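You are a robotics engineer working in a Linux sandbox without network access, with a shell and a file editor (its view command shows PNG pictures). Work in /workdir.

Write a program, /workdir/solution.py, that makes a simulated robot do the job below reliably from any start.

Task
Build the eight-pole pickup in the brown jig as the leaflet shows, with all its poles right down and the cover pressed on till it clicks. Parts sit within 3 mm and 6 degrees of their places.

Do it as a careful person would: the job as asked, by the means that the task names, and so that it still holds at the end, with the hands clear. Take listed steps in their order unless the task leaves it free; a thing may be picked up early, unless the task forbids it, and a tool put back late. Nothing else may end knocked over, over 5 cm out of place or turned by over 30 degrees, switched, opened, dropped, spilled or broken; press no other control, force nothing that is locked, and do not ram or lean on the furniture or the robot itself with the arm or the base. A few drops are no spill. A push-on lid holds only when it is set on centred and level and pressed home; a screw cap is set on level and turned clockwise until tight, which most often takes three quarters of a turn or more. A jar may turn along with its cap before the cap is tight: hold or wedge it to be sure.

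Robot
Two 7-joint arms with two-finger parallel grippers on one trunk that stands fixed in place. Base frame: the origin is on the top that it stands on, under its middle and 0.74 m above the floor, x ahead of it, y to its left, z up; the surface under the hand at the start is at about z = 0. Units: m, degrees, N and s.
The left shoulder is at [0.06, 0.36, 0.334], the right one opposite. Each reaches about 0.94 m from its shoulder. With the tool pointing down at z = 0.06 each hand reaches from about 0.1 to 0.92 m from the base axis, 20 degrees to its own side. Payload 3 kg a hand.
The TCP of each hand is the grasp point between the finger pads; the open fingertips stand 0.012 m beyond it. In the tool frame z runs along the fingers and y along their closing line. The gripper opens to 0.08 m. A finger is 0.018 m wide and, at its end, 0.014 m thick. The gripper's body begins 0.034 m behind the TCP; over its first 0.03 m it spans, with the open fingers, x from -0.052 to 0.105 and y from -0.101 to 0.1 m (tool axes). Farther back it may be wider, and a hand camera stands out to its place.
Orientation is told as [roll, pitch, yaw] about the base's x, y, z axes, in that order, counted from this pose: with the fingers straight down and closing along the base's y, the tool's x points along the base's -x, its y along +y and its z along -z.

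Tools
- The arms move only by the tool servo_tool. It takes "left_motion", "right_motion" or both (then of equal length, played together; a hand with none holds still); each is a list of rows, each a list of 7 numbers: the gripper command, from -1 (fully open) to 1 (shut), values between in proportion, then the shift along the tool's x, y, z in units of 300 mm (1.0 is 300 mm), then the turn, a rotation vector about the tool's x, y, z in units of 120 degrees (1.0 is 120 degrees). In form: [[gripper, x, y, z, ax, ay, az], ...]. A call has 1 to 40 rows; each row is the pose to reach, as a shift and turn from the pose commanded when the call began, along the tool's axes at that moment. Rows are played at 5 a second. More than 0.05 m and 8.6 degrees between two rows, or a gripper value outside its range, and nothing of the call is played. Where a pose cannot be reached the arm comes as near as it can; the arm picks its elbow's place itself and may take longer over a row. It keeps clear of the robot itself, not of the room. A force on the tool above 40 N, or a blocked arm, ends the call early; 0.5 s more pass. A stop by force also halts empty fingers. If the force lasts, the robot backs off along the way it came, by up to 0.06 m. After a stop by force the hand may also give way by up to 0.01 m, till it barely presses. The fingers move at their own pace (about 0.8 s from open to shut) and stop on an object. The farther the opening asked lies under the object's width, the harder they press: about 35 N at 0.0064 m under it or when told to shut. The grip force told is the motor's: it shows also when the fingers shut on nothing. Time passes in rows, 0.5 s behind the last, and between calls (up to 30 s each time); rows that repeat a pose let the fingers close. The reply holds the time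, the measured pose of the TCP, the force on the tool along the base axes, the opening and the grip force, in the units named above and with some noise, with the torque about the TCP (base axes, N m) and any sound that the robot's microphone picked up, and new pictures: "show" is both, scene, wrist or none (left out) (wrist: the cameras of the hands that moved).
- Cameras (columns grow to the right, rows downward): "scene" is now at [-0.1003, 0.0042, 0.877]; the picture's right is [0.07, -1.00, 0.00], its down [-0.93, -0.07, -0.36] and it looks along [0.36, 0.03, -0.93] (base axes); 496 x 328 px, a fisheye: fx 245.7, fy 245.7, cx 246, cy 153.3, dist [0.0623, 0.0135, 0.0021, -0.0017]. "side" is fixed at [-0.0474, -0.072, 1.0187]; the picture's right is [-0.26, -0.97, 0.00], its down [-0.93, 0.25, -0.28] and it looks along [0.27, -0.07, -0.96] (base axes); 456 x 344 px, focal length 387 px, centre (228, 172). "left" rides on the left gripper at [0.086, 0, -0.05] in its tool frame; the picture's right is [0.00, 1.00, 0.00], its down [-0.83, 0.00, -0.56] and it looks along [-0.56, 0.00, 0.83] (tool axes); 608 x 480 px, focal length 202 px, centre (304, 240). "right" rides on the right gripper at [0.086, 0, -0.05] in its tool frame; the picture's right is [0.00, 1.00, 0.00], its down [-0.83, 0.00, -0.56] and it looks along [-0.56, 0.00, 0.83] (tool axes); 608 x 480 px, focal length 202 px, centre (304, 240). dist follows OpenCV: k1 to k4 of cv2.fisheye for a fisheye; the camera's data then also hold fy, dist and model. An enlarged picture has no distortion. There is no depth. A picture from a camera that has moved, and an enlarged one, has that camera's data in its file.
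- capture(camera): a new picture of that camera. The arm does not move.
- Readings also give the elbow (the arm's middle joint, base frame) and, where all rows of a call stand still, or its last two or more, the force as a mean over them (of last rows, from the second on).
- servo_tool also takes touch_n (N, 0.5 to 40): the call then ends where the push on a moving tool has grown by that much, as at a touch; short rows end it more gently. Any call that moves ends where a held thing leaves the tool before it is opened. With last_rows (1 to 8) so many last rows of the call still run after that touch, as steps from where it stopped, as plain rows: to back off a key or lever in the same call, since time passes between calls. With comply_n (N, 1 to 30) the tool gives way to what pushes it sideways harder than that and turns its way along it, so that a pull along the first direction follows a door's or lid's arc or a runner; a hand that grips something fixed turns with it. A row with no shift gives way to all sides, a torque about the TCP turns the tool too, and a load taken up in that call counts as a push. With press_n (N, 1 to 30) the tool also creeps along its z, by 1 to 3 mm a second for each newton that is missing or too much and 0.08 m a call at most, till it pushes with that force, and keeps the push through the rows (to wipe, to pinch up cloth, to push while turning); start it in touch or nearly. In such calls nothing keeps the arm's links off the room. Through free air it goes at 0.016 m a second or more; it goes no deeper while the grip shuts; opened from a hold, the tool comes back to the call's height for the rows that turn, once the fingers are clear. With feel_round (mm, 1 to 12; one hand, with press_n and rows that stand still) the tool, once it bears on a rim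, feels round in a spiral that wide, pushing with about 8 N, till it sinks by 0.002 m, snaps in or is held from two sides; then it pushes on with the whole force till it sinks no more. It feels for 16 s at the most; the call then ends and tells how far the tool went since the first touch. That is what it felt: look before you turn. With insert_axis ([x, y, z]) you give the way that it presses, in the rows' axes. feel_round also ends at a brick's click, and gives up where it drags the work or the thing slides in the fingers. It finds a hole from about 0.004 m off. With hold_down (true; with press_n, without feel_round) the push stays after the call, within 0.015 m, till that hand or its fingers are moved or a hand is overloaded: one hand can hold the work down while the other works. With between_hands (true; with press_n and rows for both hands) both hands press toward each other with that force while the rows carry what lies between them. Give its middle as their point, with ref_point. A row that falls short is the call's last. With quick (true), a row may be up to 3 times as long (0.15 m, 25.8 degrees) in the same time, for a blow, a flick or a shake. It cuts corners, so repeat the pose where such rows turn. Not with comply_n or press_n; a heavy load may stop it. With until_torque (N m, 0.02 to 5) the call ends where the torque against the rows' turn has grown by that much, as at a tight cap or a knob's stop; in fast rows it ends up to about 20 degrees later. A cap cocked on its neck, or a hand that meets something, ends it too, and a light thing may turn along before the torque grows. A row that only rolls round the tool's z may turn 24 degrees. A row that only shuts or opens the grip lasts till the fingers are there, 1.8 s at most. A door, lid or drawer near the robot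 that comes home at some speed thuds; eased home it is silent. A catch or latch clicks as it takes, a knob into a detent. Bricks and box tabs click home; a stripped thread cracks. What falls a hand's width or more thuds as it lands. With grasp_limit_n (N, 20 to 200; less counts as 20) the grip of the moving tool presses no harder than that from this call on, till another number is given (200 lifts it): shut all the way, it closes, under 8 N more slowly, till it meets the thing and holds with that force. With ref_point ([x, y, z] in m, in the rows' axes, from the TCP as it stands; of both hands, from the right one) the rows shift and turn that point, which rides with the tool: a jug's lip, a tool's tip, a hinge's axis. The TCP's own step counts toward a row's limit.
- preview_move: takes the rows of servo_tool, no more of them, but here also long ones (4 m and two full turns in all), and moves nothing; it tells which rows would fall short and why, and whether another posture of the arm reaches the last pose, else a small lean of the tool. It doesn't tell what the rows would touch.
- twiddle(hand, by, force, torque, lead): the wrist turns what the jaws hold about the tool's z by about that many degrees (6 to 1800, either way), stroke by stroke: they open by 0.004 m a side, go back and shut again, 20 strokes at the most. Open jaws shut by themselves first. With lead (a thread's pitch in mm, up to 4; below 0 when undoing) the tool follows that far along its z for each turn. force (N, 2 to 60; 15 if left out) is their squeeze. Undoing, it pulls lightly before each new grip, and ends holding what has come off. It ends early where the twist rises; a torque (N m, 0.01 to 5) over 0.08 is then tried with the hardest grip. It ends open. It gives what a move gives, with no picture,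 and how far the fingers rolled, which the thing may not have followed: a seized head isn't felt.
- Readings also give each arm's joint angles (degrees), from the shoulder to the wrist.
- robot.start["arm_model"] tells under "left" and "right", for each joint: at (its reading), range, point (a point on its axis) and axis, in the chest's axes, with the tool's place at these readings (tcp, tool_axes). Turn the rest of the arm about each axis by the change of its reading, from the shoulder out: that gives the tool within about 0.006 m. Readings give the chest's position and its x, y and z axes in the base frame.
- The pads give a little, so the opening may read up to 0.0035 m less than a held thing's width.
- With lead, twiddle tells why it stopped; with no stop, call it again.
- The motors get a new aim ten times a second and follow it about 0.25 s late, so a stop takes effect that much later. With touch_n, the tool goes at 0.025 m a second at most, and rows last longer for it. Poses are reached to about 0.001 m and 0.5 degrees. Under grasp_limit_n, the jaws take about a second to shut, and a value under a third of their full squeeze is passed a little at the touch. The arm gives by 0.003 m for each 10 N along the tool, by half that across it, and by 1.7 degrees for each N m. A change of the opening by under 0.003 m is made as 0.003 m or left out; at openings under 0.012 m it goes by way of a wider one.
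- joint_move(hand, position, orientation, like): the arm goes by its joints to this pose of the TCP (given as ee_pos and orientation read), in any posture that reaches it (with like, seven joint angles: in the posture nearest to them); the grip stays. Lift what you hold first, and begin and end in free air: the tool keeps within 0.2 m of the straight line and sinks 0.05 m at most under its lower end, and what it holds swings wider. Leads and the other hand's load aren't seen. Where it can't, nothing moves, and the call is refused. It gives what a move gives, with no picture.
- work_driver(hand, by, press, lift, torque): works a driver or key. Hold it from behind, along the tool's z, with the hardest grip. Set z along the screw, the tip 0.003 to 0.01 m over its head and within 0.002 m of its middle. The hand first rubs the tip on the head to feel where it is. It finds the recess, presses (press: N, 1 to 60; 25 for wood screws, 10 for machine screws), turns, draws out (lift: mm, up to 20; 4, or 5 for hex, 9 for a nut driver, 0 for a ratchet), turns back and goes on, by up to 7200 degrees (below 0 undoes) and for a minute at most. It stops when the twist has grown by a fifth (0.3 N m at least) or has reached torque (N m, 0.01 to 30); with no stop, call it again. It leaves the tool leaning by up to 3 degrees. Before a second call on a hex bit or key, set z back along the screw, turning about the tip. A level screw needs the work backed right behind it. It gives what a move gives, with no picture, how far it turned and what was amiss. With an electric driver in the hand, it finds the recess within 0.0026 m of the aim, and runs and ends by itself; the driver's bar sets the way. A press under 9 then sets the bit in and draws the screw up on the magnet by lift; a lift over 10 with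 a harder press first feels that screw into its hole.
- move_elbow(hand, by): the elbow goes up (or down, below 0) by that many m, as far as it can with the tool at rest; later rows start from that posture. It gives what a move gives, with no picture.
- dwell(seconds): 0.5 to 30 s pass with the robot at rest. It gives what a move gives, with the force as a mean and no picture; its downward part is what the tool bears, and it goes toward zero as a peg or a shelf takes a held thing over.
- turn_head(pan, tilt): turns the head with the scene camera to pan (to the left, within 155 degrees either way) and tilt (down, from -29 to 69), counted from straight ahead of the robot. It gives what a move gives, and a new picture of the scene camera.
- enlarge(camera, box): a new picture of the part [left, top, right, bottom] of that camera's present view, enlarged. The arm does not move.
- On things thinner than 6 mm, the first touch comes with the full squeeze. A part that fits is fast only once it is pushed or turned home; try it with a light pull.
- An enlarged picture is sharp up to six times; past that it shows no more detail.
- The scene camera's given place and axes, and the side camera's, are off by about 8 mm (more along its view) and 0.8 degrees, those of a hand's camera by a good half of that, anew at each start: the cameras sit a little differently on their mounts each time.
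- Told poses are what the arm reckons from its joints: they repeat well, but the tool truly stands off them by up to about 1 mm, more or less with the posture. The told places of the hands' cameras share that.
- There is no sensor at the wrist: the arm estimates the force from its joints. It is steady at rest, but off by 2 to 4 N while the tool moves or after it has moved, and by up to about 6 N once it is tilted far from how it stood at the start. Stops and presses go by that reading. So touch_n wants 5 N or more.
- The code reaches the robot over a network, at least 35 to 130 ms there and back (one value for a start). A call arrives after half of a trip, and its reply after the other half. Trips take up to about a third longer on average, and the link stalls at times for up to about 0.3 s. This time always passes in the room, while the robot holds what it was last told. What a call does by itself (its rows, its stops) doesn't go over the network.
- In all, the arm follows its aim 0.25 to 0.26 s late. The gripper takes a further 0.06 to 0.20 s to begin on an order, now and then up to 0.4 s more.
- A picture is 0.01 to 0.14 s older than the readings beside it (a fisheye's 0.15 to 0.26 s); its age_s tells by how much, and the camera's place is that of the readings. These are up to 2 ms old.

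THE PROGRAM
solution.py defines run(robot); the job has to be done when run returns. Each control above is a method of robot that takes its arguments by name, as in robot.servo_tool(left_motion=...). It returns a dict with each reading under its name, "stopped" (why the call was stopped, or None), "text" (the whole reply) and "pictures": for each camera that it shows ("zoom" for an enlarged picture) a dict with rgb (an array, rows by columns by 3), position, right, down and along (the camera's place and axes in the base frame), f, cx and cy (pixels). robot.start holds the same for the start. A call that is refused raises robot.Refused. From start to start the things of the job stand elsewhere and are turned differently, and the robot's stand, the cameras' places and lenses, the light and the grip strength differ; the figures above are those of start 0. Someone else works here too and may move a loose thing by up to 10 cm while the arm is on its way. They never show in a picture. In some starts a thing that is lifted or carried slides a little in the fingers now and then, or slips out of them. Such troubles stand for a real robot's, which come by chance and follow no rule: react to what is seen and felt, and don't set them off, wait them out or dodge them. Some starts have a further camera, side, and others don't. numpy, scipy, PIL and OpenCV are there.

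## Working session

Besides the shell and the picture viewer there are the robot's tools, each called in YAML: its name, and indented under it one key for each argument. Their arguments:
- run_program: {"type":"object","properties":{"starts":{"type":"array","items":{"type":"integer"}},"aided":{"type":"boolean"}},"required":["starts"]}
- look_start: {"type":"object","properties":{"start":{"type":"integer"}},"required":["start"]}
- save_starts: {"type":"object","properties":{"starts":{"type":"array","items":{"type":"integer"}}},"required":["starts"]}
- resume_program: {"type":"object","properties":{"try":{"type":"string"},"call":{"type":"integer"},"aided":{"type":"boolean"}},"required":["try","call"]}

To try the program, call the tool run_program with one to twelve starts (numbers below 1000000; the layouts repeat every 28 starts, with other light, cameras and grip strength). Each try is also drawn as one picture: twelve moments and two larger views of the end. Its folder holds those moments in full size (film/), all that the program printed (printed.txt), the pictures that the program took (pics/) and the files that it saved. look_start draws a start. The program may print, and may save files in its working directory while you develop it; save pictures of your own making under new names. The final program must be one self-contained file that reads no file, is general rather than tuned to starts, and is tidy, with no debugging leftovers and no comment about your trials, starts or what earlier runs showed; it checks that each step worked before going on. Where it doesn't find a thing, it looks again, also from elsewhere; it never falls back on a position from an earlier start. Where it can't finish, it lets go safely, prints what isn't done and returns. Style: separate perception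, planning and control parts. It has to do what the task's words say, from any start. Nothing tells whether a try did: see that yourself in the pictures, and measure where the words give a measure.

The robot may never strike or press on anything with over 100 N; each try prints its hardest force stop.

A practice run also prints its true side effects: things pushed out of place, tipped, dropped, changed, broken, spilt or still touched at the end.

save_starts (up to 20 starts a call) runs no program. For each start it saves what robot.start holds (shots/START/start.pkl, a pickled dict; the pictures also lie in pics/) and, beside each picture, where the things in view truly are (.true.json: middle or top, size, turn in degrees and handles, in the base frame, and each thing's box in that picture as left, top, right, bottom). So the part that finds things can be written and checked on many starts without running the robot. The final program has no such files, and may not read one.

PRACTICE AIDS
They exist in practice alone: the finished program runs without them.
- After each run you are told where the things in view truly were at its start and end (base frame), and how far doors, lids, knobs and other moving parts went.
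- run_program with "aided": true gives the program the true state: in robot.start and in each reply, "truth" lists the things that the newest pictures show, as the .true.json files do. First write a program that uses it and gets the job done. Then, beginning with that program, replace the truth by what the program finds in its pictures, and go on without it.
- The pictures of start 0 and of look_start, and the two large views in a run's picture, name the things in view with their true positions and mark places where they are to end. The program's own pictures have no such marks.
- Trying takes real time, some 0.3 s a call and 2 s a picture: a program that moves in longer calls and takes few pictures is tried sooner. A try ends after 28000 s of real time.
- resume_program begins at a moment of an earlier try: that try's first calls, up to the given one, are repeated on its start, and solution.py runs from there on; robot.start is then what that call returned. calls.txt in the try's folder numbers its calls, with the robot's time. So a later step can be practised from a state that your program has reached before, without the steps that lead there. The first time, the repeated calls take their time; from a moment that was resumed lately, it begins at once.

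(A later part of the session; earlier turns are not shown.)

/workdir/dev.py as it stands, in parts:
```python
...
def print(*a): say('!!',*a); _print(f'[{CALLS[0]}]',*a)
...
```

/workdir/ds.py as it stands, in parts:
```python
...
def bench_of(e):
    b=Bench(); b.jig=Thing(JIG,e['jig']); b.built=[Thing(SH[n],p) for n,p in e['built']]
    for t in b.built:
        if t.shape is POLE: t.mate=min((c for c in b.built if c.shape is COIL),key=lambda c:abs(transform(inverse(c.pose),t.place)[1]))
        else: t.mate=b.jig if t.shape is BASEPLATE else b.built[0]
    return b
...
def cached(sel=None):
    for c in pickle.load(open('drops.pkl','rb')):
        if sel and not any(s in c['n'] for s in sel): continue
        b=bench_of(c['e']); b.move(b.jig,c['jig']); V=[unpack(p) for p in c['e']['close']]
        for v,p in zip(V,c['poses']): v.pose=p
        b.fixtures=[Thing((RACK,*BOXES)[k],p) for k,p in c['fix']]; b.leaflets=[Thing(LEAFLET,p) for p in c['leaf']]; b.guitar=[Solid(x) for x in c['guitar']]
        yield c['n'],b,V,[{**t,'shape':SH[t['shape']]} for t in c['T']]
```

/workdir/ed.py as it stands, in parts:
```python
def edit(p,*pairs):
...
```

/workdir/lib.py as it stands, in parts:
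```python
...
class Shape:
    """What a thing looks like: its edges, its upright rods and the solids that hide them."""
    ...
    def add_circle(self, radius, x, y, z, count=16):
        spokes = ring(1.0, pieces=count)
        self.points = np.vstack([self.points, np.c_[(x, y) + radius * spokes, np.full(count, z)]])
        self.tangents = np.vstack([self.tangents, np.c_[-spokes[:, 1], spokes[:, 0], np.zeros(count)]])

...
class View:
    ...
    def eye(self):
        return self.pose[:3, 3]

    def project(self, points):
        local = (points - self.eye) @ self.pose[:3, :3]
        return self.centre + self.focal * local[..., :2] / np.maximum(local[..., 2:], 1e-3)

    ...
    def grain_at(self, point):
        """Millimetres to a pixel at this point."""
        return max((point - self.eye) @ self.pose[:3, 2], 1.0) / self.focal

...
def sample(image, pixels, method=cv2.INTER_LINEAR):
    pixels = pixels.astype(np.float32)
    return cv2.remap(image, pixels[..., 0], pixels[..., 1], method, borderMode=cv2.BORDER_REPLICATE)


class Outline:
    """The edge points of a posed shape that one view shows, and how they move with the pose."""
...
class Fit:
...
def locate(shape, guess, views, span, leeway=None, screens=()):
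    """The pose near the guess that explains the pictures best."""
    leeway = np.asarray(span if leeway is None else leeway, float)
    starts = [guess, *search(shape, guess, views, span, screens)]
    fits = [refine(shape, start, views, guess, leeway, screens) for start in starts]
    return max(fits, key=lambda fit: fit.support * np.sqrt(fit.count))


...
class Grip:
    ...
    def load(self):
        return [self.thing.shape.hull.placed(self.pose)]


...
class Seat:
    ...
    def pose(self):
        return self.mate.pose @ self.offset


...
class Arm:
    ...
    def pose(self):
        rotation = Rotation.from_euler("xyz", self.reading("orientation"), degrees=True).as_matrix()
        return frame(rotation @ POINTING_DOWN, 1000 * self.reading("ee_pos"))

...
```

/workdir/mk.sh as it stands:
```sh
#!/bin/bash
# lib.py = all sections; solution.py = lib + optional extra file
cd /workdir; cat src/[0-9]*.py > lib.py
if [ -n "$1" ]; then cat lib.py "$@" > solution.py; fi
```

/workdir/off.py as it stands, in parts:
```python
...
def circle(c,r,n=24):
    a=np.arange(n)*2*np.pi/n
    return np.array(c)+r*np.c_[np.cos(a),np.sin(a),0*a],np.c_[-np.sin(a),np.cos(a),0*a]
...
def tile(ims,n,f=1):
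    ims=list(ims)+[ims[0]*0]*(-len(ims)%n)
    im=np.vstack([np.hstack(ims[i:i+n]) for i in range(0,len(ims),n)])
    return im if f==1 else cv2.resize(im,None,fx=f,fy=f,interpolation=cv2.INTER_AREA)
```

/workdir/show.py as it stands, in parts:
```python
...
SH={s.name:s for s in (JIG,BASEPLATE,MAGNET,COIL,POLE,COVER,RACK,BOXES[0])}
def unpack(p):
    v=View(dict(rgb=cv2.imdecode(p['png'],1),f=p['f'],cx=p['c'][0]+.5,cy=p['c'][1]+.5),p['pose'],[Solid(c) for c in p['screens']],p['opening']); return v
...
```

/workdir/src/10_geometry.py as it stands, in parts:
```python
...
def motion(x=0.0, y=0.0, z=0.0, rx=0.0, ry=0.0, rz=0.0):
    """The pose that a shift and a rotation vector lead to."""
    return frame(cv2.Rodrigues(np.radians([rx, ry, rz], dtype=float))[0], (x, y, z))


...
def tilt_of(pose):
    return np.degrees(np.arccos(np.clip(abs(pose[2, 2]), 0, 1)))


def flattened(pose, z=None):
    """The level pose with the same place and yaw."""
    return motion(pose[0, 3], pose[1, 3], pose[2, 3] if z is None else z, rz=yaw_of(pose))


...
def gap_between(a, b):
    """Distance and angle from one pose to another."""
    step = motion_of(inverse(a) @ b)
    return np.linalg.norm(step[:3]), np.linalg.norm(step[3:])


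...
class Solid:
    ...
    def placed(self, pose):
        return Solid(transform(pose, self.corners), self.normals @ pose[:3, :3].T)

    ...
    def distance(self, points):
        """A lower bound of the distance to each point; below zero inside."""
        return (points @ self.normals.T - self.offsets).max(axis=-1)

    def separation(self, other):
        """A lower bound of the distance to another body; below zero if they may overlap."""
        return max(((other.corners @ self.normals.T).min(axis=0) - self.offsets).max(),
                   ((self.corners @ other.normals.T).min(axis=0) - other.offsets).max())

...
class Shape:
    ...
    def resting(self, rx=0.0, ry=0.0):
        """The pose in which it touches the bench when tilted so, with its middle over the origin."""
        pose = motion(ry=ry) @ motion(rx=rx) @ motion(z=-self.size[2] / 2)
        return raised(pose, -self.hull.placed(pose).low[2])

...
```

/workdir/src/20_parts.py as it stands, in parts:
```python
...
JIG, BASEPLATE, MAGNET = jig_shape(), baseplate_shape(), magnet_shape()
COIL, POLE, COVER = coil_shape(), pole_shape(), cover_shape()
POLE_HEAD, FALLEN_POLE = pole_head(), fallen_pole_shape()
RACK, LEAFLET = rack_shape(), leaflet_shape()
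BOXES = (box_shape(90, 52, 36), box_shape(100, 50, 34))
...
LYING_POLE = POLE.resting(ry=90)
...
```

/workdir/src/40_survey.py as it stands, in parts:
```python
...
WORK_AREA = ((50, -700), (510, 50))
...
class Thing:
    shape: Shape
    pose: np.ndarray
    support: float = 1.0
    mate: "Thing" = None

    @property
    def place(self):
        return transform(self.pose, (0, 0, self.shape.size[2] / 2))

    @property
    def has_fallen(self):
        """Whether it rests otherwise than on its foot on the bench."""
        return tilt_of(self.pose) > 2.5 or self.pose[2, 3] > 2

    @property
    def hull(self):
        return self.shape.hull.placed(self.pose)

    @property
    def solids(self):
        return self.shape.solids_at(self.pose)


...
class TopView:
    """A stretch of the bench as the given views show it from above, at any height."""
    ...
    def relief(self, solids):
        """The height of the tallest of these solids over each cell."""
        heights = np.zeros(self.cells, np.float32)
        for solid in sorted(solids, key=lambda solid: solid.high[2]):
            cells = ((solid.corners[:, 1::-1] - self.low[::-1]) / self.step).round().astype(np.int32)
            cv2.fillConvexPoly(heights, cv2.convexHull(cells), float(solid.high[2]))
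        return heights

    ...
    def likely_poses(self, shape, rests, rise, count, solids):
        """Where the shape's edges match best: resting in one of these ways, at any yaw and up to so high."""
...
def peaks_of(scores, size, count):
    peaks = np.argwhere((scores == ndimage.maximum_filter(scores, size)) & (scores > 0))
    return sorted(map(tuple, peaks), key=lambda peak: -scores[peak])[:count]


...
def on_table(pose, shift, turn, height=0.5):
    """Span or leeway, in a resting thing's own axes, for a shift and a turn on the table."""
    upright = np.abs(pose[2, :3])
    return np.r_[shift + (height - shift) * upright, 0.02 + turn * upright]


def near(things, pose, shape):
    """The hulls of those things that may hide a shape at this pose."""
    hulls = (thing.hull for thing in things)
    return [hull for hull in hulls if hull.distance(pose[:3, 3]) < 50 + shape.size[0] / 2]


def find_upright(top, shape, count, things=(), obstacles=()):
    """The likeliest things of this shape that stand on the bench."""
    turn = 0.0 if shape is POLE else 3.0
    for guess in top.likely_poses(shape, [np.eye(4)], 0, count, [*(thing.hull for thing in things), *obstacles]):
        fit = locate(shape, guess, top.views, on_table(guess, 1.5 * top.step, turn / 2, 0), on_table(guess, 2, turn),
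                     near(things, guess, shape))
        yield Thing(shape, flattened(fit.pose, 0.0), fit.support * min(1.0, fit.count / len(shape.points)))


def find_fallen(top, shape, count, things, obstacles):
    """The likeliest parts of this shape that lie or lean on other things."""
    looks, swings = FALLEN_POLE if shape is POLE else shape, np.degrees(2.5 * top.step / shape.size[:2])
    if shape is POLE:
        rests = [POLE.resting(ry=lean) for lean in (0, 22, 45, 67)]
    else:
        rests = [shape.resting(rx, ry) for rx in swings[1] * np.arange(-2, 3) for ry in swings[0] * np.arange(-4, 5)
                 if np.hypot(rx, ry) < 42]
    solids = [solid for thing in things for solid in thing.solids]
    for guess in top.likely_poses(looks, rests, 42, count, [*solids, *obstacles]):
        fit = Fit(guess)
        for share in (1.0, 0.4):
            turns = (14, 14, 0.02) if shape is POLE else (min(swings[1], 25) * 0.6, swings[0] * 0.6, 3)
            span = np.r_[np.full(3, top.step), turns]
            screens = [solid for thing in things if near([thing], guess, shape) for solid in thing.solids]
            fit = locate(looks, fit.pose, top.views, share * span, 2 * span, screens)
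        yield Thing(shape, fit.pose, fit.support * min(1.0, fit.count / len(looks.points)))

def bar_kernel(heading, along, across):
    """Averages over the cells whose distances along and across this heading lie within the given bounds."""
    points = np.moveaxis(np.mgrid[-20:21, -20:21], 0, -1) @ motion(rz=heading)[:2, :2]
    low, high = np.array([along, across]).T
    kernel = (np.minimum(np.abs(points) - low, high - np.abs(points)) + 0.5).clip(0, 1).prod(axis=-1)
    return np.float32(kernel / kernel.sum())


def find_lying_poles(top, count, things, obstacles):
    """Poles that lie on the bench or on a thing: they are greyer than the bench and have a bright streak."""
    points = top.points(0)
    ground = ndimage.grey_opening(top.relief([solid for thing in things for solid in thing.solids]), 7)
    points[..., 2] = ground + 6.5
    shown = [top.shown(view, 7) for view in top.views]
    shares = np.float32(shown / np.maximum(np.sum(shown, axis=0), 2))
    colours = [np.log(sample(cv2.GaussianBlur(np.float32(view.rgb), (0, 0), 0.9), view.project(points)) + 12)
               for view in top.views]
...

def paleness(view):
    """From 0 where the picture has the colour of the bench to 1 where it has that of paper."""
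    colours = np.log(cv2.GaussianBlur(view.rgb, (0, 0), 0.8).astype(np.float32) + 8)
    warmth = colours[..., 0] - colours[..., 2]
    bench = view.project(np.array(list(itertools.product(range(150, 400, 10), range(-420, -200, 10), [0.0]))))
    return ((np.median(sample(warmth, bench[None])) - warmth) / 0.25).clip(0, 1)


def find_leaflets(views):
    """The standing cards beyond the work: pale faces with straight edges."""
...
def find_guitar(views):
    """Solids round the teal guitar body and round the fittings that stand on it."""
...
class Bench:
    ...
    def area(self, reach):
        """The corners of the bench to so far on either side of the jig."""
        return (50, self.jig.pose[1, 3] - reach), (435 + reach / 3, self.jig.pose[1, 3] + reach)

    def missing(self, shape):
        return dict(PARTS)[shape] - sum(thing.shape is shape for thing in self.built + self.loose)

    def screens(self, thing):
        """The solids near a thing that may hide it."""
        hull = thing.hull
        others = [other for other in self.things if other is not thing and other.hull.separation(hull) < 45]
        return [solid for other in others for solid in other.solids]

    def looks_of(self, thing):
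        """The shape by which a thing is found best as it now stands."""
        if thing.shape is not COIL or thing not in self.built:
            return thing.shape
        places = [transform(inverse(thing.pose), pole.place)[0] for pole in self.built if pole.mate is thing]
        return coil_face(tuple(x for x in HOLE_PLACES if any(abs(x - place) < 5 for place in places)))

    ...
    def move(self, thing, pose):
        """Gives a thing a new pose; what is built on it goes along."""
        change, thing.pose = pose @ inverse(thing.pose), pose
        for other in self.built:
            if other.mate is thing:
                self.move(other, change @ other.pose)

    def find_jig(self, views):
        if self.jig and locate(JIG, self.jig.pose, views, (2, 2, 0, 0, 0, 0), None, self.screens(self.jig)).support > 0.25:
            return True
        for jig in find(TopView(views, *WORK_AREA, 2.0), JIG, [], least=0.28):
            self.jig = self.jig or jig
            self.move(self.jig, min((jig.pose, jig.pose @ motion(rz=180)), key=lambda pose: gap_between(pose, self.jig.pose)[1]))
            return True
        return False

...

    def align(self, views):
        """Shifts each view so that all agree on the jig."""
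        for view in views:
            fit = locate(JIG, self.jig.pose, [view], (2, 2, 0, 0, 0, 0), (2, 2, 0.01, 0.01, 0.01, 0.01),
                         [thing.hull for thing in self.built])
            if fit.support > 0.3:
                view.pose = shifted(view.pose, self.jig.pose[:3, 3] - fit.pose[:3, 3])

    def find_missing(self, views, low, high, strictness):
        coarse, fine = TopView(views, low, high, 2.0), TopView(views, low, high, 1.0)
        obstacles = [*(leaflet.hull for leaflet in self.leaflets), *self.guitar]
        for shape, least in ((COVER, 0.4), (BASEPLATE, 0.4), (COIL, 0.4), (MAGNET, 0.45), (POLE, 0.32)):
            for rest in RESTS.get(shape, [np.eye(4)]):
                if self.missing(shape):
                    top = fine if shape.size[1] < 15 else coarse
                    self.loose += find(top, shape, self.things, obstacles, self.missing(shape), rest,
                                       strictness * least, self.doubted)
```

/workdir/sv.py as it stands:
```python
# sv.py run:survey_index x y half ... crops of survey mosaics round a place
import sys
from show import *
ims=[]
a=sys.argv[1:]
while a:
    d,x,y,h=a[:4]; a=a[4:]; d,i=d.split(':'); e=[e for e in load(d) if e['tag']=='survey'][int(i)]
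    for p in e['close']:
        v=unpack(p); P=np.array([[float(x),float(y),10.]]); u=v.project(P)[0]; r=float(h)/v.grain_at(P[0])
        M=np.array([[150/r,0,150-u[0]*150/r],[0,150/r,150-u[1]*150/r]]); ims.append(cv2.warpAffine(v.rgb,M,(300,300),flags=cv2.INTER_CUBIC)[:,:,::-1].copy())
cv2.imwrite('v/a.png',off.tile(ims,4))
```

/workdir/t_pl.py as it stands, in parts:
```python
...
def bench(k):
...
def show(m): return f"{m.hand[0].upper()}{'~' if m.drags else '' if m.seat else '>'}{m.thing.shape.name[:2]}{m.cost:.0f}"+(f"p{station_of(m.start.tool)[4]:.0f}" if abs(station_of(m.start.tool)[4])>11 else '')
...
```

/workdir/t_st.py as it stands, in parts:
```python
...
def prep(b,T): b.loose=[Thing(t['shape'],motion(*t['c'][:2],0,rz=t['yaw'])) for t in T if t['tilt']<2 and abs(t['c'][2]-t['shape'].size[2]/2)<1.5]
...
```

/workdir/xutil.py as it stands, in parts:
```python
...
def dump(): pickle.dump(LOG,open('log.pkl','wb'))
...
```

```bash
cd /workdir; cp -r src /tmp/src_mid; cat ed.py; cat > /tmp/e1.py <<'EOF'
from ed import edit
edit('40_survey.py',
'''    @property
    def hull(self):
        return self.shape.hull.placed(self.pose)
''','''    @property
    def lies(self):
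        """Whether it is a pole that lies or leans."""
        return self.shape is POLE and tilt_of(self.pose) > 25

    @property
    def hull(self):
        return self.shape.hull.placed(self.pose)
''',
('def near(things, pose, shape):','def bar_kernel('),
'''def near(things, pose, shape):
    """Those things that may hide a shape at this pose."""
    return [thing for thing in things if thing.hull.distance(pose[:3, 3]) < 50 + shape.size[0] / 2]


def solids_of(things):
    return [solid for thing in things for solid in thing.solids]


def trusted(fit, shape):
    """The support of a fit, less where little of the shape shows."""
    return fit.support * min(1.0, fit.count / len(shape.points))


def upright_fit(shape, guess, views, shift, things):
    turn = 0.0 if shape is POLE else 3.0
    fit = locate(shape, guess, views, on_table(guess, shift, turn / 2, 0), on_table(guess, 2, turn),
                 [thing.hull for thing in near(things, guess, shape)])
    return Thing(shape, flattened(fit.pose, 0.0), trusted(fit, shape))


def fallen_fit(shape, guess, views, shift, things):
    looks, swings = FALLEN_POLE if shape is POLE else shape, np.degrees(1.5 * shift / shape.size[1::-1]).clip(0, 15)
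    span, fit = np.r_[np.full(3, shift), (14, 14, 0.02) if shape is POLE else (*swings, 3)], Fit(guess)
    for share in (1.0, 0.4):
        fit = locate(looks, fit.pose, views, share * span, 2 * span, solids_of(near(things, guess, shape)))
    level = tilt_of(fit.pose) < (12 if shape is POLE else 3) and fit.pose[2, 3] < 2
    return Thing(shape, flattened(fit.pose, 0.0) if level else fit.pose, trusted(fit, looks))


''',
('def find_lying_poles(','def paleness('),
'''def lying_pole_scores(top, ground):
    """The best heading of a lying pole at each cell and its score: a pole is greyer than the bench and has a streak."""
    points = top.points(0)
    points[..., 2] = ground + 6.5
    shown = [top.shown(view, 7) for view in top.views]
    shares = np.float32(shown / np.maximum(np.sum(shown, axis=0), 2))
    colours = [np.log(sample(cv2.GaussianBlur(np.float32(view.rgb), (0, 0), 0.9), view.project(points)) + 12)
               for view in top.views]
    greyness = sum(share * (colour[..., 2] - colour[..., 0]) for share, colour in zip(shares, colours))
    headings, scores = np.arange(0, 180, 10), []
    for heading in headings:
        flanks, streak = 3 * motion(rz=heading)[1::-1, 1], 0
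        for share, colour in zip(shares, colours):
            blue = np.ascontiguousarray(colour[..., 2])
            beside = (cv2.warpAffine(blue, np.c_[np.eye(2), side * flanks], blue.shape[::-1],
                                     borderMode=cv2.BORDER_REPLICATE) for side in (-1, 1))
            ridge = (2 * (blue - np.maximum(*beside))).clip(0, 1)
            streak += share * cv2.dilate(ridge, np.uint8(bar_kernel(heading, (-1, 0.1), (-1, 2.1))[17:24, 17:24] > 0))
        inside = bar_kernel(heading, (-1, 11), (-1, 3.5))
        around = (bar_kernel(heading, (-1, 11), (6, 9)) + bar_kernel(heading, (13.5, 17), (-1, 3.5))) / 2
        line = bar_kernel(heading, (-1, 10.5), (-1, 1.5)) - bar_kernel(heading, (14.5, 19), (-1, 1.5))
        grey = cv2.filter2D(greyness, -1, inside - around).clip(None, 0.25)
        scores.append(0.5 * cv2.filter2D(streak, -1, line) + 0.6 * grey)
    return headings[np.argmax(scores, axis=0)], np.max(scores, axis=0)


class Search:
    """Proposes parts from one round of pictures, apart from the things that the bench has already."""

    def __init__(self, bench, views, earlier):
        self.bench, self.views, self.earlier = bench, views, earlier
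        self.obstacles = [*(leaflet.hull for leaflet in bench.leaflets), *bench.guitar]
        self.top = functools.lru_cache(maxsize=3)(lambda reach, step: TopView(views, *bench.area(reach), step))

    def upright(self, shape, count, reach):
        """Things that stand on the bench."""
        top, things = self.top(reach, 1.0 if shape.size[1] < 15 else 2.0), self.bench.things
        guesses = top.likely_poses(shape, [np.eye(4)], 0, 3 + 4 * count if top.step < 2 else 2 + count,
                                   [*(thing.hull for thing in things), *self.obstacles])
        return [upright_fit(shape, guess, self.views, 1.5 * top.step, things) for guess in guesses]

    def unmoved(self, shape, count, reach):
        """Parts that stand where they stood before, though something may now lie on them."""
        return [upright_fit(shape, thing.pose, self.views, 1.0, self.bench.things) for thing in self.earlier
                if thing.shape is shape and not thing.has_fallen]

    def fallen(self, shape, count, reach):
        """Parts that lie or lean on other things."""
        top, things = self.top(reach, {POLE: 1.5, MAGNET: 2.0}.get(shape, 3.0)), self.bench.things
        if shape is POLE:
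            looks, rests = FALLEN_POLE, [POLE.resting(ry=lean) for lean in (0, 22, 45, 67)]
        else:
            swings = np.degrees(2.5 * top.step / shape.size[1::-1])
            tilts = itertools.product(swings[0] * np.arange(-2, 3), swings[1] * np.arange(-4, 5))
            looks, rests = shape, [shape.resting(*tilt) for tilt in tilts if np.hypot(*tilt) < 42]
        guesses = top.likely_poses(looks, rests, 42, 9 + count, [*solids_of(things), *self.obstacles])
        return [fallen_fit(shape, guess, self.views, top.step, things) for guess in guesses]

    def lying(self, shape, count, reach):
        """Poles that lie on the bench or on a thing."""
        top, things, poles = self.top(reach, 1.0), self.bench.things, []
        ground = ndimage.grey_opening(top.relief(solids_of(things)), 7)
        headings, scores = lying_pole_scores(top, ground)
        covered = sum(thing.shape is COIL for thing in self.bench.built) == 2
        shiny = [thing.hull for thing in things if thing.shape in BOXES or thing.shape is BASEPLATE and not covered]
        scores *= ~ndimage.binary_dilation(top.relief([*shiny, *self.obstacles]) > 0, iterations=4)
        for peak in peaks_of(scores, 11, 4 + count):
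            guess = motion(*(top.low + peak), ground[peak], rz=headings[peak]) @ LYING_POLE
            fit = locate(FALLEN_POLE, guess, self.views, (0, 5, 4, 20, 0, 0),
                         (1.5 if ground[peak] else 0.3, 5, 4, 20, 0.02, 0.02))
            poles.append(Thing(POLE, fit.pose if fit.support > 0.3 else guess, scores[peak]))
        return poles


LARGE_PARTS = (COVER, BASEPLATE, COIL, MAGNET)

# The way to search, what for, how far from the jig, and the least support; the surest come first.
SEARCHES = ((Search.upright, (*LARGE_PARTS, POLE), 260, 0.44), (Search.unmoved, (*LARGE_PARTS, POLE), 0, 0.3),
            (Search.upright, (*LARGE_PARTS, POLE), 380, 0.44), (Search.fallen, LARGE_PARTS, 260, 0.44),
            (Search.lying, [POLE], 260, 0.34), (Search.fallen, [POLE], 260, 0.46), (Search.lying, [POLE], 450, 0.34),
            (Search.upright, (*LARGE_PARTS, POLE), 260, 0.3), (Search.fallen, LARGE_PARTS, 260, 0.33),
            (Search.lying, [POLE], 260, 0.22), (Search.fallen, [POLE], 260, 0.3))


''',
'''        if thing.shape is not COIL or thing not in self.built:
            return thing.shape
''','''        if thing.shape is not COIL or thing not in self.built:
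            return FALLEN_POLE if thing.lies else thing.shape
''',
'''        others = [other for other in self.things if other is not thing and other.hull.separation(hull) < 45]
        return [solid for other in others for solid in other.solids]
''','''        return solids_of(other for other in self.things if other is not thing and other.hull.separation(hull) < 45)
''',
('    def find_jig(self, views):','    def align(self, views):'),
'''    def has_room_for(self, thing):
        """Whether a thing can be there, with what is known already."""
        hull = thing.hull
        others = [other for other in self.things if other.hull.separation(hull) < -3]
        return not any(other.shape is thing.shape and np.linalg.norm(other.place - thing.place) < 0.7 * thing.shape.size[1]
                       or not thing.has_fallen or any(solid.distance(thing.place) < 1 for solid in other.solids)
                       for other in others)

    def take_up(self, found, least, most, group):
        """Adds the best supported of these to the group; at doubted places they count for less."""
        for thing in found:
            thing.support *= 0.8 ** sum(other.shape is thing.shape and np.linalg.norm(other.place - thing.place) < 6
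                                        for other in self.doubted)
        wanted = len(group) + most
        for thing in sorted(found, key=lambda thing: -thing.support):
            if thing.support >= least and len(group) < wanted and self.has_room_for(thing):
                group.append(thing)

    def find_jig(self, views):
        if self.jig and locate(JIG, self.jig.pose, views, (2, 2, 0, 0, 0, 0), None, self.screens(self.jig)).support > 0.25:
            return True
        guesses = TopView(views, *WORK_AREA, 2.0).likely_poses(JIG, [np.eye(4)], 0, 3, [])
        jig = max((upright_fit(JIG, guess, views, 3.0, []) for guess in guesses), key=lambda jig: jig.support, default=None)
        if jig is None or jig.support < 0.28:
            return False
        self.jig = self.jig or jig
        self.move(self.jig, min((jig.pose, jig.pose @ motion(rz=180)), key=lambda pose: gap_between(pose, self.jig.pose)[1]))
        return True

    def read_survey(self, close_views, wide_views):
        """Finds everything anew; False if the jig does not show."""
        if not self.find_jig(close_views):
            return False
        earlier, self.loose, self.fixtures = self.loose, [], []
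        self.align(close_views)
        self.leaflets, self.guitar = find_leaflets(wide_views), find_guitar(wide_views)
        search = Search(self, close_views, earlier)
        for shape in (RACK, *BOXES):
            self.take_up(search.upright(shape, 1, 450), 0.33, 1, self.fixtures)
        for way, shapes, reach, least in SEARCHES:
            for shape in filter(self.missing, shapes):
                self.take_up(way(search, shape, self.missing(shape), reach), least, self.missing(shape), self.loose)
        return True

''',
)
s=open('src/40_survey.py').read()
i=s.index('    def find_missing(self')
open('src/40_survey.py','w').write(s[:i].rstrip()+'\n')
EOF
python /tmp/e1.py 2>&1 || PYTHONPATH=. python /tmp/e1.py; ./mk.sh; python -c "import lib"; tail -30 src/40_survey.py
```

```text
def edit(p,*pairs):
    s=open('/workdir/src/'+p).read()
    for a,b in zip(pairs[::2],pairs[1::2]):
        if isinstance(a,tuple):
            i=s.index(a[0]); j=s.index(a[1],i) if a[1] else len(s); s=s[:i]+b+s[j:]
        else:
            assert s.count(a)==1,(s.count(a),a); s=s.replace(a,b)
    open('/workdir/src/'+p,'w').write(s)
        guesses = TopView(views, *WORK_AREA, 2.0).likely_poses(JIG, [np.eye(4)], 0, 3, [])
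        jig = max((upright_fit(JIG, guess, views, 3.0, []) for guess in guesses), key=lambda jig: jig.support, default=None)
        if jig is None or jig.support < 0.28:
            return False
        self.jig = self.jig or jig
        self.move(self.jig, min((jig.pose, jig.pose @ motion(rz=180)), key=lambda pose: gap_between(pose, self.jig.pose)[1]))
        return True

    def read_survey(self, close_views, wide_views):
        """Finds everything anew; False if the jig does not show."""
        if not self.find_jig(close_views):
            return False
        earlier, self.loose, self.fixtures = self.loose, [], []
        self.align(close_views)
        self.leaflets, self.guitar = find_leaflets(wide_views), find_guitar(wide_views)
        search = Search(self, close_views, earlier)
        for shape in (RACK, *BOXES):
            self.take_up(search.upright(shape, 1, 450), 0.33, 1, self.fixtures)
        for way, shapes, reach, least in SEARCHES:
            for shape in filter(self.missing, shapes):
                self.take_up(way(search, shape, self.missing(shape), reach), least, self.missing(shape), self.loose)
        return True

    def align(self, views):
        """Shifts each view so that all agree on the jig."""
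        for view in views:
            fit = locate(JIG, self.jig.pose, [view], (2, 2, 0, 0, 0, 0), (2, 2, 0.01, 0.01, 0.01, 0.01),
                         [thing.hull for thing in self.built])
            if fit.support > 0.3:
                view.pose = shifted(view.pose, self.jig.pose[:3, 3] - fit.pose[:3, 3])
```

```bash
cd /workdir; cat > t_sv4.py <<'EOF'
# full survey on drop scenes; caches the benches
from ds import *
import time,sys,os
os.makedirs('benches',exist_ok=True)
def save(n,b):
    pickle.dump(dict(jig=b.jig.pose,built=[(t.shape.name,t.pose) for t in b.built],loose=[(t.shape.name,t.pose) for t in b.loose],fixtures=[(t.shape.size,t.pose) for t in b.fixtures],leaflets=[t.pose for t in b.leaflets],guitar=[s.corners for s in b.guitar]),open(f'benches/{n}.pkl','wb'))
for c in pickle.load(open('drops.pkl','rb')):
    if sys.argv[1:] and not any(s in c['n'] for s in sys.argv[1:]): continue
    b=bench_of(c['e']); T=[{**t,'shape':SH[t['shape']]} for t in c['T']]; t0=time.time()
    b.loose=[Thing(t['shape'],motion(*t['c'][:2],0,rz=t['yaw'])) for t in T if t['tilt']<2 and abs(t['c'][2]-t['shape'].size[2]/2)<1.5 and np.linalg.norm(t['c'][:2]-b.jig.place[:2])>45]
    b.read_survey([unpack(p) for p in c['e']['close']],[unpack(p) for p in c['e']['wide']]); save(c['n'],b)
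    out=[]; hit=set()
    for f in b.loose:
        ds=[np.linalg.norm(t['c']-f.place) if t['shape'] is f.shape else 999 for t in T]; k=int(np.argmin(ds))
        if ds[k]<7: hit.add(k)
        if f.has_fallen or ds[k]>2.5 or f.support<0.44: out.append(f"{f.shape.name[:3]}{'X' if ds[k]>=7 else ''}{f.support:.2f}/{ds[k]:.0f}/t{tilt_of(f.pose):.0f}")
    miss=[f"{t['shape'].name[:3]}{t['c'].round().astype(int).tolist()}t{t['tilt']}" for k,t in enumerate(T) if k not in hit and all(np.linalg.norm(x.place-t['c'])>4 for x in b.built)]
    print(c['n'],' '.join(out),'| MISS' if miss else '',*miss,len(b.fixtures),f'{time.time()-t0:.0f}s',flush=True)
EOF
export OMP_NUM_THREADS=1; (python t_sv4.py a r > /tmp/o1 2>&1 &  python t_sv4.py b > /tmp/o2 2>&1; wait); cat /tmp/o1 /tmp/o2
```

```text
28a bas0.69/2/t16 pol0.47/1/t90 pol0.44/1/t90  3 45s
29a pol0.49/1/t90 pol0.48/0/t90  3 20s
34a pol0.41/0/t0 pol0.53/1/t90 pol0.50/0/t90 polX0.29/117/t90 polX0.28/10/t90 | MISS pol[338, -171, 28]t0 pol[373, -216, 12]t139 3 45s
35a pol0.56/1/t90 pol0.54/1/t90 pol0.51/1/t90 pol0.50/4/t90 pol0.47/0/t90  3 20s
36a pol0.53/1/t90 pol0.52/3/t90 pol0.45/1/t90 pol0.41/1/t90  3 25s
37a pol0.57/1/t90 pol0.57/1/t90 pol0.72/1/t90  3 43s
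38a pol0.55/1/t90 pol0.41/1/t90 pol0.41/1/t90 pol0.38/0/t90  3 19s
39a pol0.55/1/t90 pol0.51/1/t90 pol0.51/0/t90 pol0.51/1/t90 pol0.39/3/t90  3 20s
44a pol0.54/0/t90 pol0.51/0/t90 pol0.51/0/t0  3 36s
46a pol0.54/1/t90 pol0.47/1/t90 polX0.38/108/t90 polX0.37/98/t90 | MISS pol[375, -220, 11]t133 pol[337, -193, 28]t0 3 22s
22r pol0.44/1/t90  3 16s
23r pol0.52/1/t90  3 17s
25r pol0.45/1/t90  3 18s
14r coi0.57/1/t19  3 31s
21r bas0.74/1/t14  3 37s
28b coi0.40/1/t0 cov0.71/0/t16 bas0.69/2/t15 magX0.51/205/t41 pol0.46/2/t90 pol0.43/1/t90 polX0.34/10/t90 | MISS mag[276, -181, 21]t6 pol[370, -130, 12]t0 3 105s
29b cov0.60/1/t21 pol0.49/3/t90 pol0.48/1/t90  3 40s
34b pol0.43/0/t0 pol0.39/0/t0 cov0.67/1/t20 pol0.52/1/t90 pol0.41/1/t90 polX0.30/9/t90 polX0.23/10/t90 | MISS pol[338, -171, 28]t0 pol[373, -216, 12]t139 3 65s
35b cov0.64/1/t26 pol0.55/1/t90 pol0.54/1/t90 pol0.49/1/t90 pol0.48/0/t90 pol0.46/0/t90  3 38s
36b cov0.65/1/t4 coi0.57/1/t10 pol0.50/3/t90 polX0.47/206/t89 polX0.41/10/t90 polX0.31/18/t90 | MISS pol[335, -176, 19]t90 pol[389, -146, 5]t90 pol[373, -191, 5]t90 3 80s
37b mag0.76/0/t1 pol0.59/1/t90 pol0.57/0/t90 pol0.55/0/t90 pol0.69/1/t89  3 60s
38b cov0.59/1/t23 pol0.59/1/t90 pol0.57/1/t90 pol0.46/1/t90 pol0.42/0/t90 pol0.39/1/t90  3 35s
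39b cov0.68/1/t23 pol0.53/0/t90 pol0.51/1/t90 pol0.50/1/t90 pol0.49/1/t90 pol0.40/4/t90  3 28s
44b cov0.49/0/t30 pol0.53/3/t90 pol0.49/1/t90 pol0.48/1/t90  3 25s
46b pol0.55/1/t90 pol0.51/1/t90 polX0.37/111/t90 polX0.36/98/t90 | MISS pol[375, -220, 11]t133 pol[337, -193, 28]t0 3 13s
```

```bash
cd /workdir; cat > /tmp/e1.py <<'EOF'
from ed import edit
edit('40_survey.py',
('    def has_room_for(self, thing):','    def take_up('),
'''    def has_room_for(self, thing):
        """Whether a thing can be there, with what is known already."""
        hull = thing.hull
        crown = np.r_[thing.place[:2], hull.high[2] - 1]
        return not any(other.shape is thing.shape or not thing.has_fallen
                       or any(solid.distance(crown) < 0 for solid in other.solids)
                       for other in self.things if other.hull.separation(hull) < -3.5)

''')
EOF
PYTHONPATH=. python /tmp/e1.py; ./mk.sh; export OMP_NUM_THREADS=1; (python t_sv4.py 34a 36b > /tmp/o1 2>&1 &  python t_sv4.py 46a 34b > /tmp/o2 2>&1; wait); cat /tmp/o1 /tmp/o2; python sv.py runs/021_start34:1 373 -216 30 runs/021_start46:1 375 -220 30
```

```text
34a pol0.41/0/t0 pol0.53/1/t90 pol0.50/0/t90 polX0.29/117/t90 polX0.28/10/t90 | MISS pol[338, -171, 28]t0 pol[373, -216, 12]t139 3 31s
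36b cov0.65/1/t4 coi0.57/1/t10 pol0.50/3/t90 polX0.47/206/t89 polX0.41/10/t90 polX0.31/18/t90 | MISS pol[335, -176, 19]t90 pol[389, -146, 5]t90 pol[373, -191, 5]t90 3 51s
34b pol0.43/0/t0 pol0.39/0/t0 cov0.67/1/t20 pol0.52/1/t90 pol0.41/1/t90 polX0.30/9/t90 polX0.25/79/t90 | MISS pol[338, -171, 28]t0 pol[373, -216, 12]t139 3 42s
46a pol0.54/1/t90 pol0.47/1/t90 polX0.38/108/t90 polX0.37/98/t90 | MISS pol[375, -220, 11]t133 pol[337, -193, 28]t0 3 14s
```

View /workdir/v/a.png

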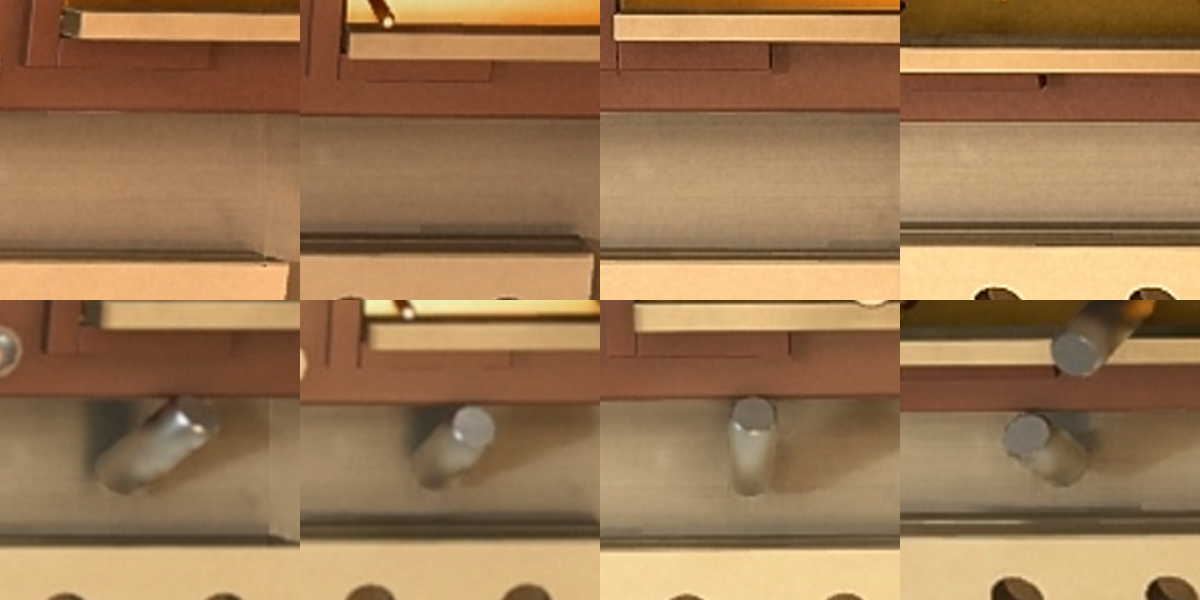

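```bash
cd /workdir; cat > t_ln.py <<'EOF'
from t_st import *
for n,b,V,T in cached(sys.argv[1:]):
    prep(b,T); S=Search(b,V,[])
    odd=[t for t in T if t['shape'] is POLE and all(np.linalg.norm(x.place-t['c'])>4 for x in b.built+b.loose)]
    b.take_up(S.lying(POLE,4,260),0.34,4,b.loose)
    print(n,[(t['c'].round().tolist(),t['tilt'],t['yaw']) for t in odd if all(np.linalg.norm(x.place-t['c'])>4 for x in b.loose)])
    for f in S.fallen(POLE,2,260): print('   ',f.place.round(),round(tilt_of(f.pose)),round(f.support,2),b.has_room_for(f))
EOF
OMP_NUM_THREADS=1 python t_ln.py 34a 46a
```

```text
34a [([338.0, -171.0, 28.0], 0, 137.0), ([373.0, -216.0, 12.0], 139, 97.0)]
    [ 291. -198.   25.] 43 0.28 True
    [ 277. -249.    9.] 64 0.19 True
    [ 277. -227.   22.] 61 0.24 True
    [ 288. -168.   20.] 60 0.31 True
    [ 288. -224.   21.] 57 0.31 True
    [ 333. -219.   51.] 54 0.33 True
    [ 334. -214.   49.] 54 0.34 True
    [ 373. -282.   17.] 69 0.38 True
    [ 290. -173.   18.] 58 0.32 True
    [ 287. -158.   23.] 82 0.34 True
    [ 290. -184.   44.] 63 0.3 True
46a [([375.0, -220.0, 11.0], 133, -85.0), ([337.0, -193.0, 28.0], 0, 136.0)]
    [ 340. -194.   29.] 20 0.48 True
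    [403. -48.  16.] 45 0.27 True
    [ 197. -322.   12.] 0 0.62 False
    [405. -67.  16.] 44 0.27 True
    [ 197. -325.   12.] 0 0.68 False
    [60. -6.  5.] 65 0.13 True
    [ 289. -236.   15.] 55 0.37 True
    [ 270. -271.   19.] 8 0.25 True
    [ 263. -251.   19.] 18 0.25 True
    [402. -84.  21.] 2 0.25 True
    [ 263. -234.   22.] 19 0.24 True
```

```bash
cd /workdir; cat > t_ln.py <<'EOF'
from t_st import *
import lib
END=Shape("pole",POLE.size,4.0); END.add_circle(4.2,0,0,24.0,count=36); END.hull=POLE.hull
END2=Shape("pole",POLE.size,3.0); END2.add_circle(4.2,0,0,24.0,count=36); END2.hull=POLE.hull; END2.rods=FALLEN_POLE.rods
for n,b,V,T in cached(sys.argv[1:]):
    prep(b,T); S=Search(b,V,[])
    odd=[t for t in T if t['shape'] is POLE and all(np.linalg.norm(x.place-t['c'])>4 for x in b.built+b.loose)]
    b.take_up(S.lying(POLE,4,260),0.34,4,b.loose)
    L=[t for t in odd if all(np.linalg.norm(x.place-t['c'])>4 for x in b.loose)]
    print(n,[(t['c'].round().tolist(),t['tilt'],t['yaw']) for t in L])
    for sh in (END,END2):
        keep=lib.FALLEN_POLE; lib.FALLEN_POLE=sh; t0=time.time()
        G=S.top(260,1.5).likely_poses(sh,[POLE.resting(ry=l) for l in (0,25,47)],42,8,[*solids_of(b.things),*S.obstacles]); lib.FALLEN_POLE=keep
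        print(f'  {time.time()-t0:.0f}s')
        for g in G:
            f=fallen_fit(POLE,g,V,1.5,b.things); print('   ',Thing(POLE,g).place.round(),round(tilt_of(g)),'->',f.place.round(),round(tilt_of(f.pose)),round(f.support,2),b.has_room_for(f),'OK' if min(np.linalg.norm(t['c']-f.place) for t in L)<4 else '')
EOF
OMP_NUM_THREADS=1 python t_ln.py 34a 46a
```

```text
34a [([338.0, -171.0, 28.0], 0, 137.0), ([373.0, -216.0, 12.0], 139, 97.0)]
  7s
    [142. -39.  16.] 25 -> [142. -35.  12.] 0 0.6 False 
    [ 479. -152.   36.] 47 -> [ 481. -148.   32.] 53 0.26 True 
    [ 432. -291.   35.] 25 -> [ 433. -293.   36.] 22 0.28 True 
    [ 354. -195.   15.] 47 -> [ 358. -192.   15.] 30 0.26 True 
    [ 354. -204.   15.] 47 -> [ 356. -206.   13.] 55 0.34 True 
    [ 434. -234.   35.] 25 -> [ 433. -236.   36.] 22 0.32 True 
    [ 478. -141.   39.] 47 -> [ 480. -142.   42.] 32 0.35 True 
    [ 347. -171.   31.] 47 -> [ 347. -172.   31.] 46 0.28 True 
  3s
    [142. -39.  16.] 25 -> [142. -35.  12.] 0 0.6 False 
    [ 432. -291.   35.] 25 -> [ 433. -293.   36.] 22 0.28 True 
    [ 434. -234.   35.] 25 -> [ 433. -236.   36.] 22 0.32 True 
    [ 434. -263.   34.] 25 -> [ 432. -264.   35.] 21 0.27 True 
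    [360. -87.  46.] 25 -> [359. -88.  46.] 20 0.21 True 
    [354. -86.  46.] 0 -> [354. -86.  49.] 5 0.19 True 
    [ 342. -173.   29.] 25 -> [ 341. -171.   29.] 18 0.41 True OK
    [ 404. -233.   35.] 25 -> [ 403. -235.   36.] 19 0.27 True 
46a [([375.0, -220.0, 11.0], 133, -85.0), ([337.0, -193.0, 28.0], 0, 136.0)]
  7s
    [ 194. -328.   16.] 25 -> [ 197. -325.   12.] 0 0.68 False 
    [ 197. -319.   16.] 25 -> [ 197. -322.   12.] 0 0.63 False 
    [ 192. -322.   16.] 25 -> [ 197. -325.   12.] 0 0.6 False 
    [ 341. -190.   28.] 25 -> [ 341. -191.   29.] 24 0.42 True 
    [ 346. -193.   31.] 47 -> [ 343. -192.   29.] 33 0.38 True 
    [ 336. -193.   27.] 0 -> [ 336. -193.   28.] 0 0.75 True OK
    [ 340. -197.   26.] 25 -> [ 339. -196.   29.] 18 0.49 True OK
    [ 233. -337.   16.] 25 -> [ 235. -338.   12.] 0 0.52 False 
  3s
    [ 194. -328.   16.] 25 -> [ 197. -325.   12.] 0 0.68 False 
    [ 197. -319.   16.] 25 -> [ 197. -322.   12.] 0 0.63 False 
    [ 192. -322.   16.] 25 -> [ 197. -325.   12.] 0 0.6 False 
    [ 341. -190.   28.] 25 -> [ 341. -191.   29.] 24 0.42 True 
    [ 336. -193.   27.] 0 -> [ 336. -193.   28.] 0 0.75 True OK
    [ 340. -197.   26.] 25 -> [ 339. -196.   29.] 18 0.49 True OK
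    [ 233. -337.   16.] 25 -> [ 235. -338.   12.] 0 0.52 False 
    [404. -46.  20.] 25 -> [401. -49.  20.] 39 0.27 True 
```

```bash
cd /workdir; cat > t_ln2.py <<'EOF'
from t_st import *
ims=[]
for n,b,V,T in cached(sys.argv[1:]):
    prep(b,T)
    for t in T:
        if t['shape'] is POLE and 20<t['tilt']%90<70:
            lean=min(t['tilt'],180-t['tilt']); g=motion(*t['c'],rz=90)@motion(ry=lean)@motion(z=-12)
            f=fallen_fit(POLE,g,V,1.5,b.things); print(n,t['c'],f.place,tilt_of(f.pose),f.support)
            for v in V:
                u=v.project(t['c']); r=22/v.grain_at(t['c']); k=150/r
                M=np.array([[k,0,150-u[0]*k],[0,k,150-u[1]*k]]); im=cv2.warpAffine(v.rgb,M,(300,300),flags=cv2.INTER_CUBIC)[:,:,::-1].copy()
                for p in Outline(v,FALLEN_POLE,g,solids_of(b.things)).pixels: cv2.circle(im,tuple((M@np.r_[p,1]).round().astype(int).tolist()),1,(0,255,0),-1)
                ims.append(im)
cv2.imwrite('v/a.png',off.tile(ims,4))
EOF
OMP_NUM_THREADS=1 python t_ln2.py 34a 46a
```

```text
34a [ 373. -216.   12.] [ 376.12 -214.5    12.79] 31.658653777019833 0.24436355288238765
46a [ 375. -220.   11.] [ 375.64 -219.1    10.92] 44.15020233088929 0.26884119296963704
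```

View /workdir/v/a.png

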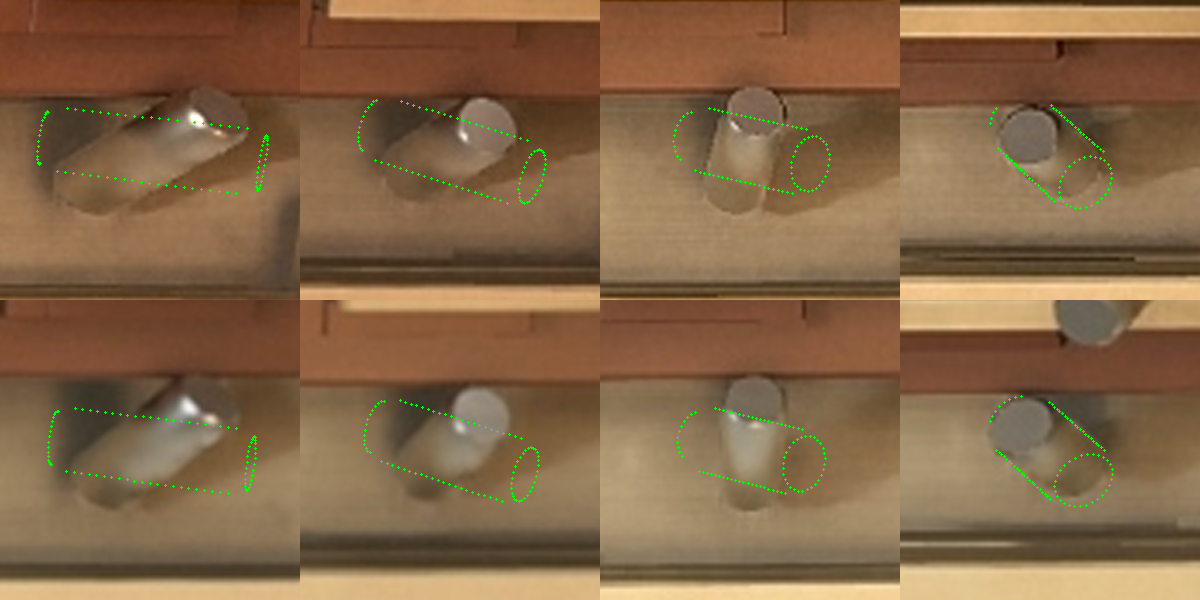

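```bash
cd /workdir; sed -i "s/rz=90)/rz=t['yaw']+(90 if t['yaw']>0 else -90))/" t_ln2.py; OMP_NUM_THREADS=1 python t_ln2.py 34a 46a
```

```text
34a [ 373. -216.   12.] [ 373.05 -216.64   12.15] 41.35051666176159 0.6577796770027149
46a [ 375. -220.   11.] [ 373.97 -219.99   11.32] 46.697684831111324 0.5799933089698729
```

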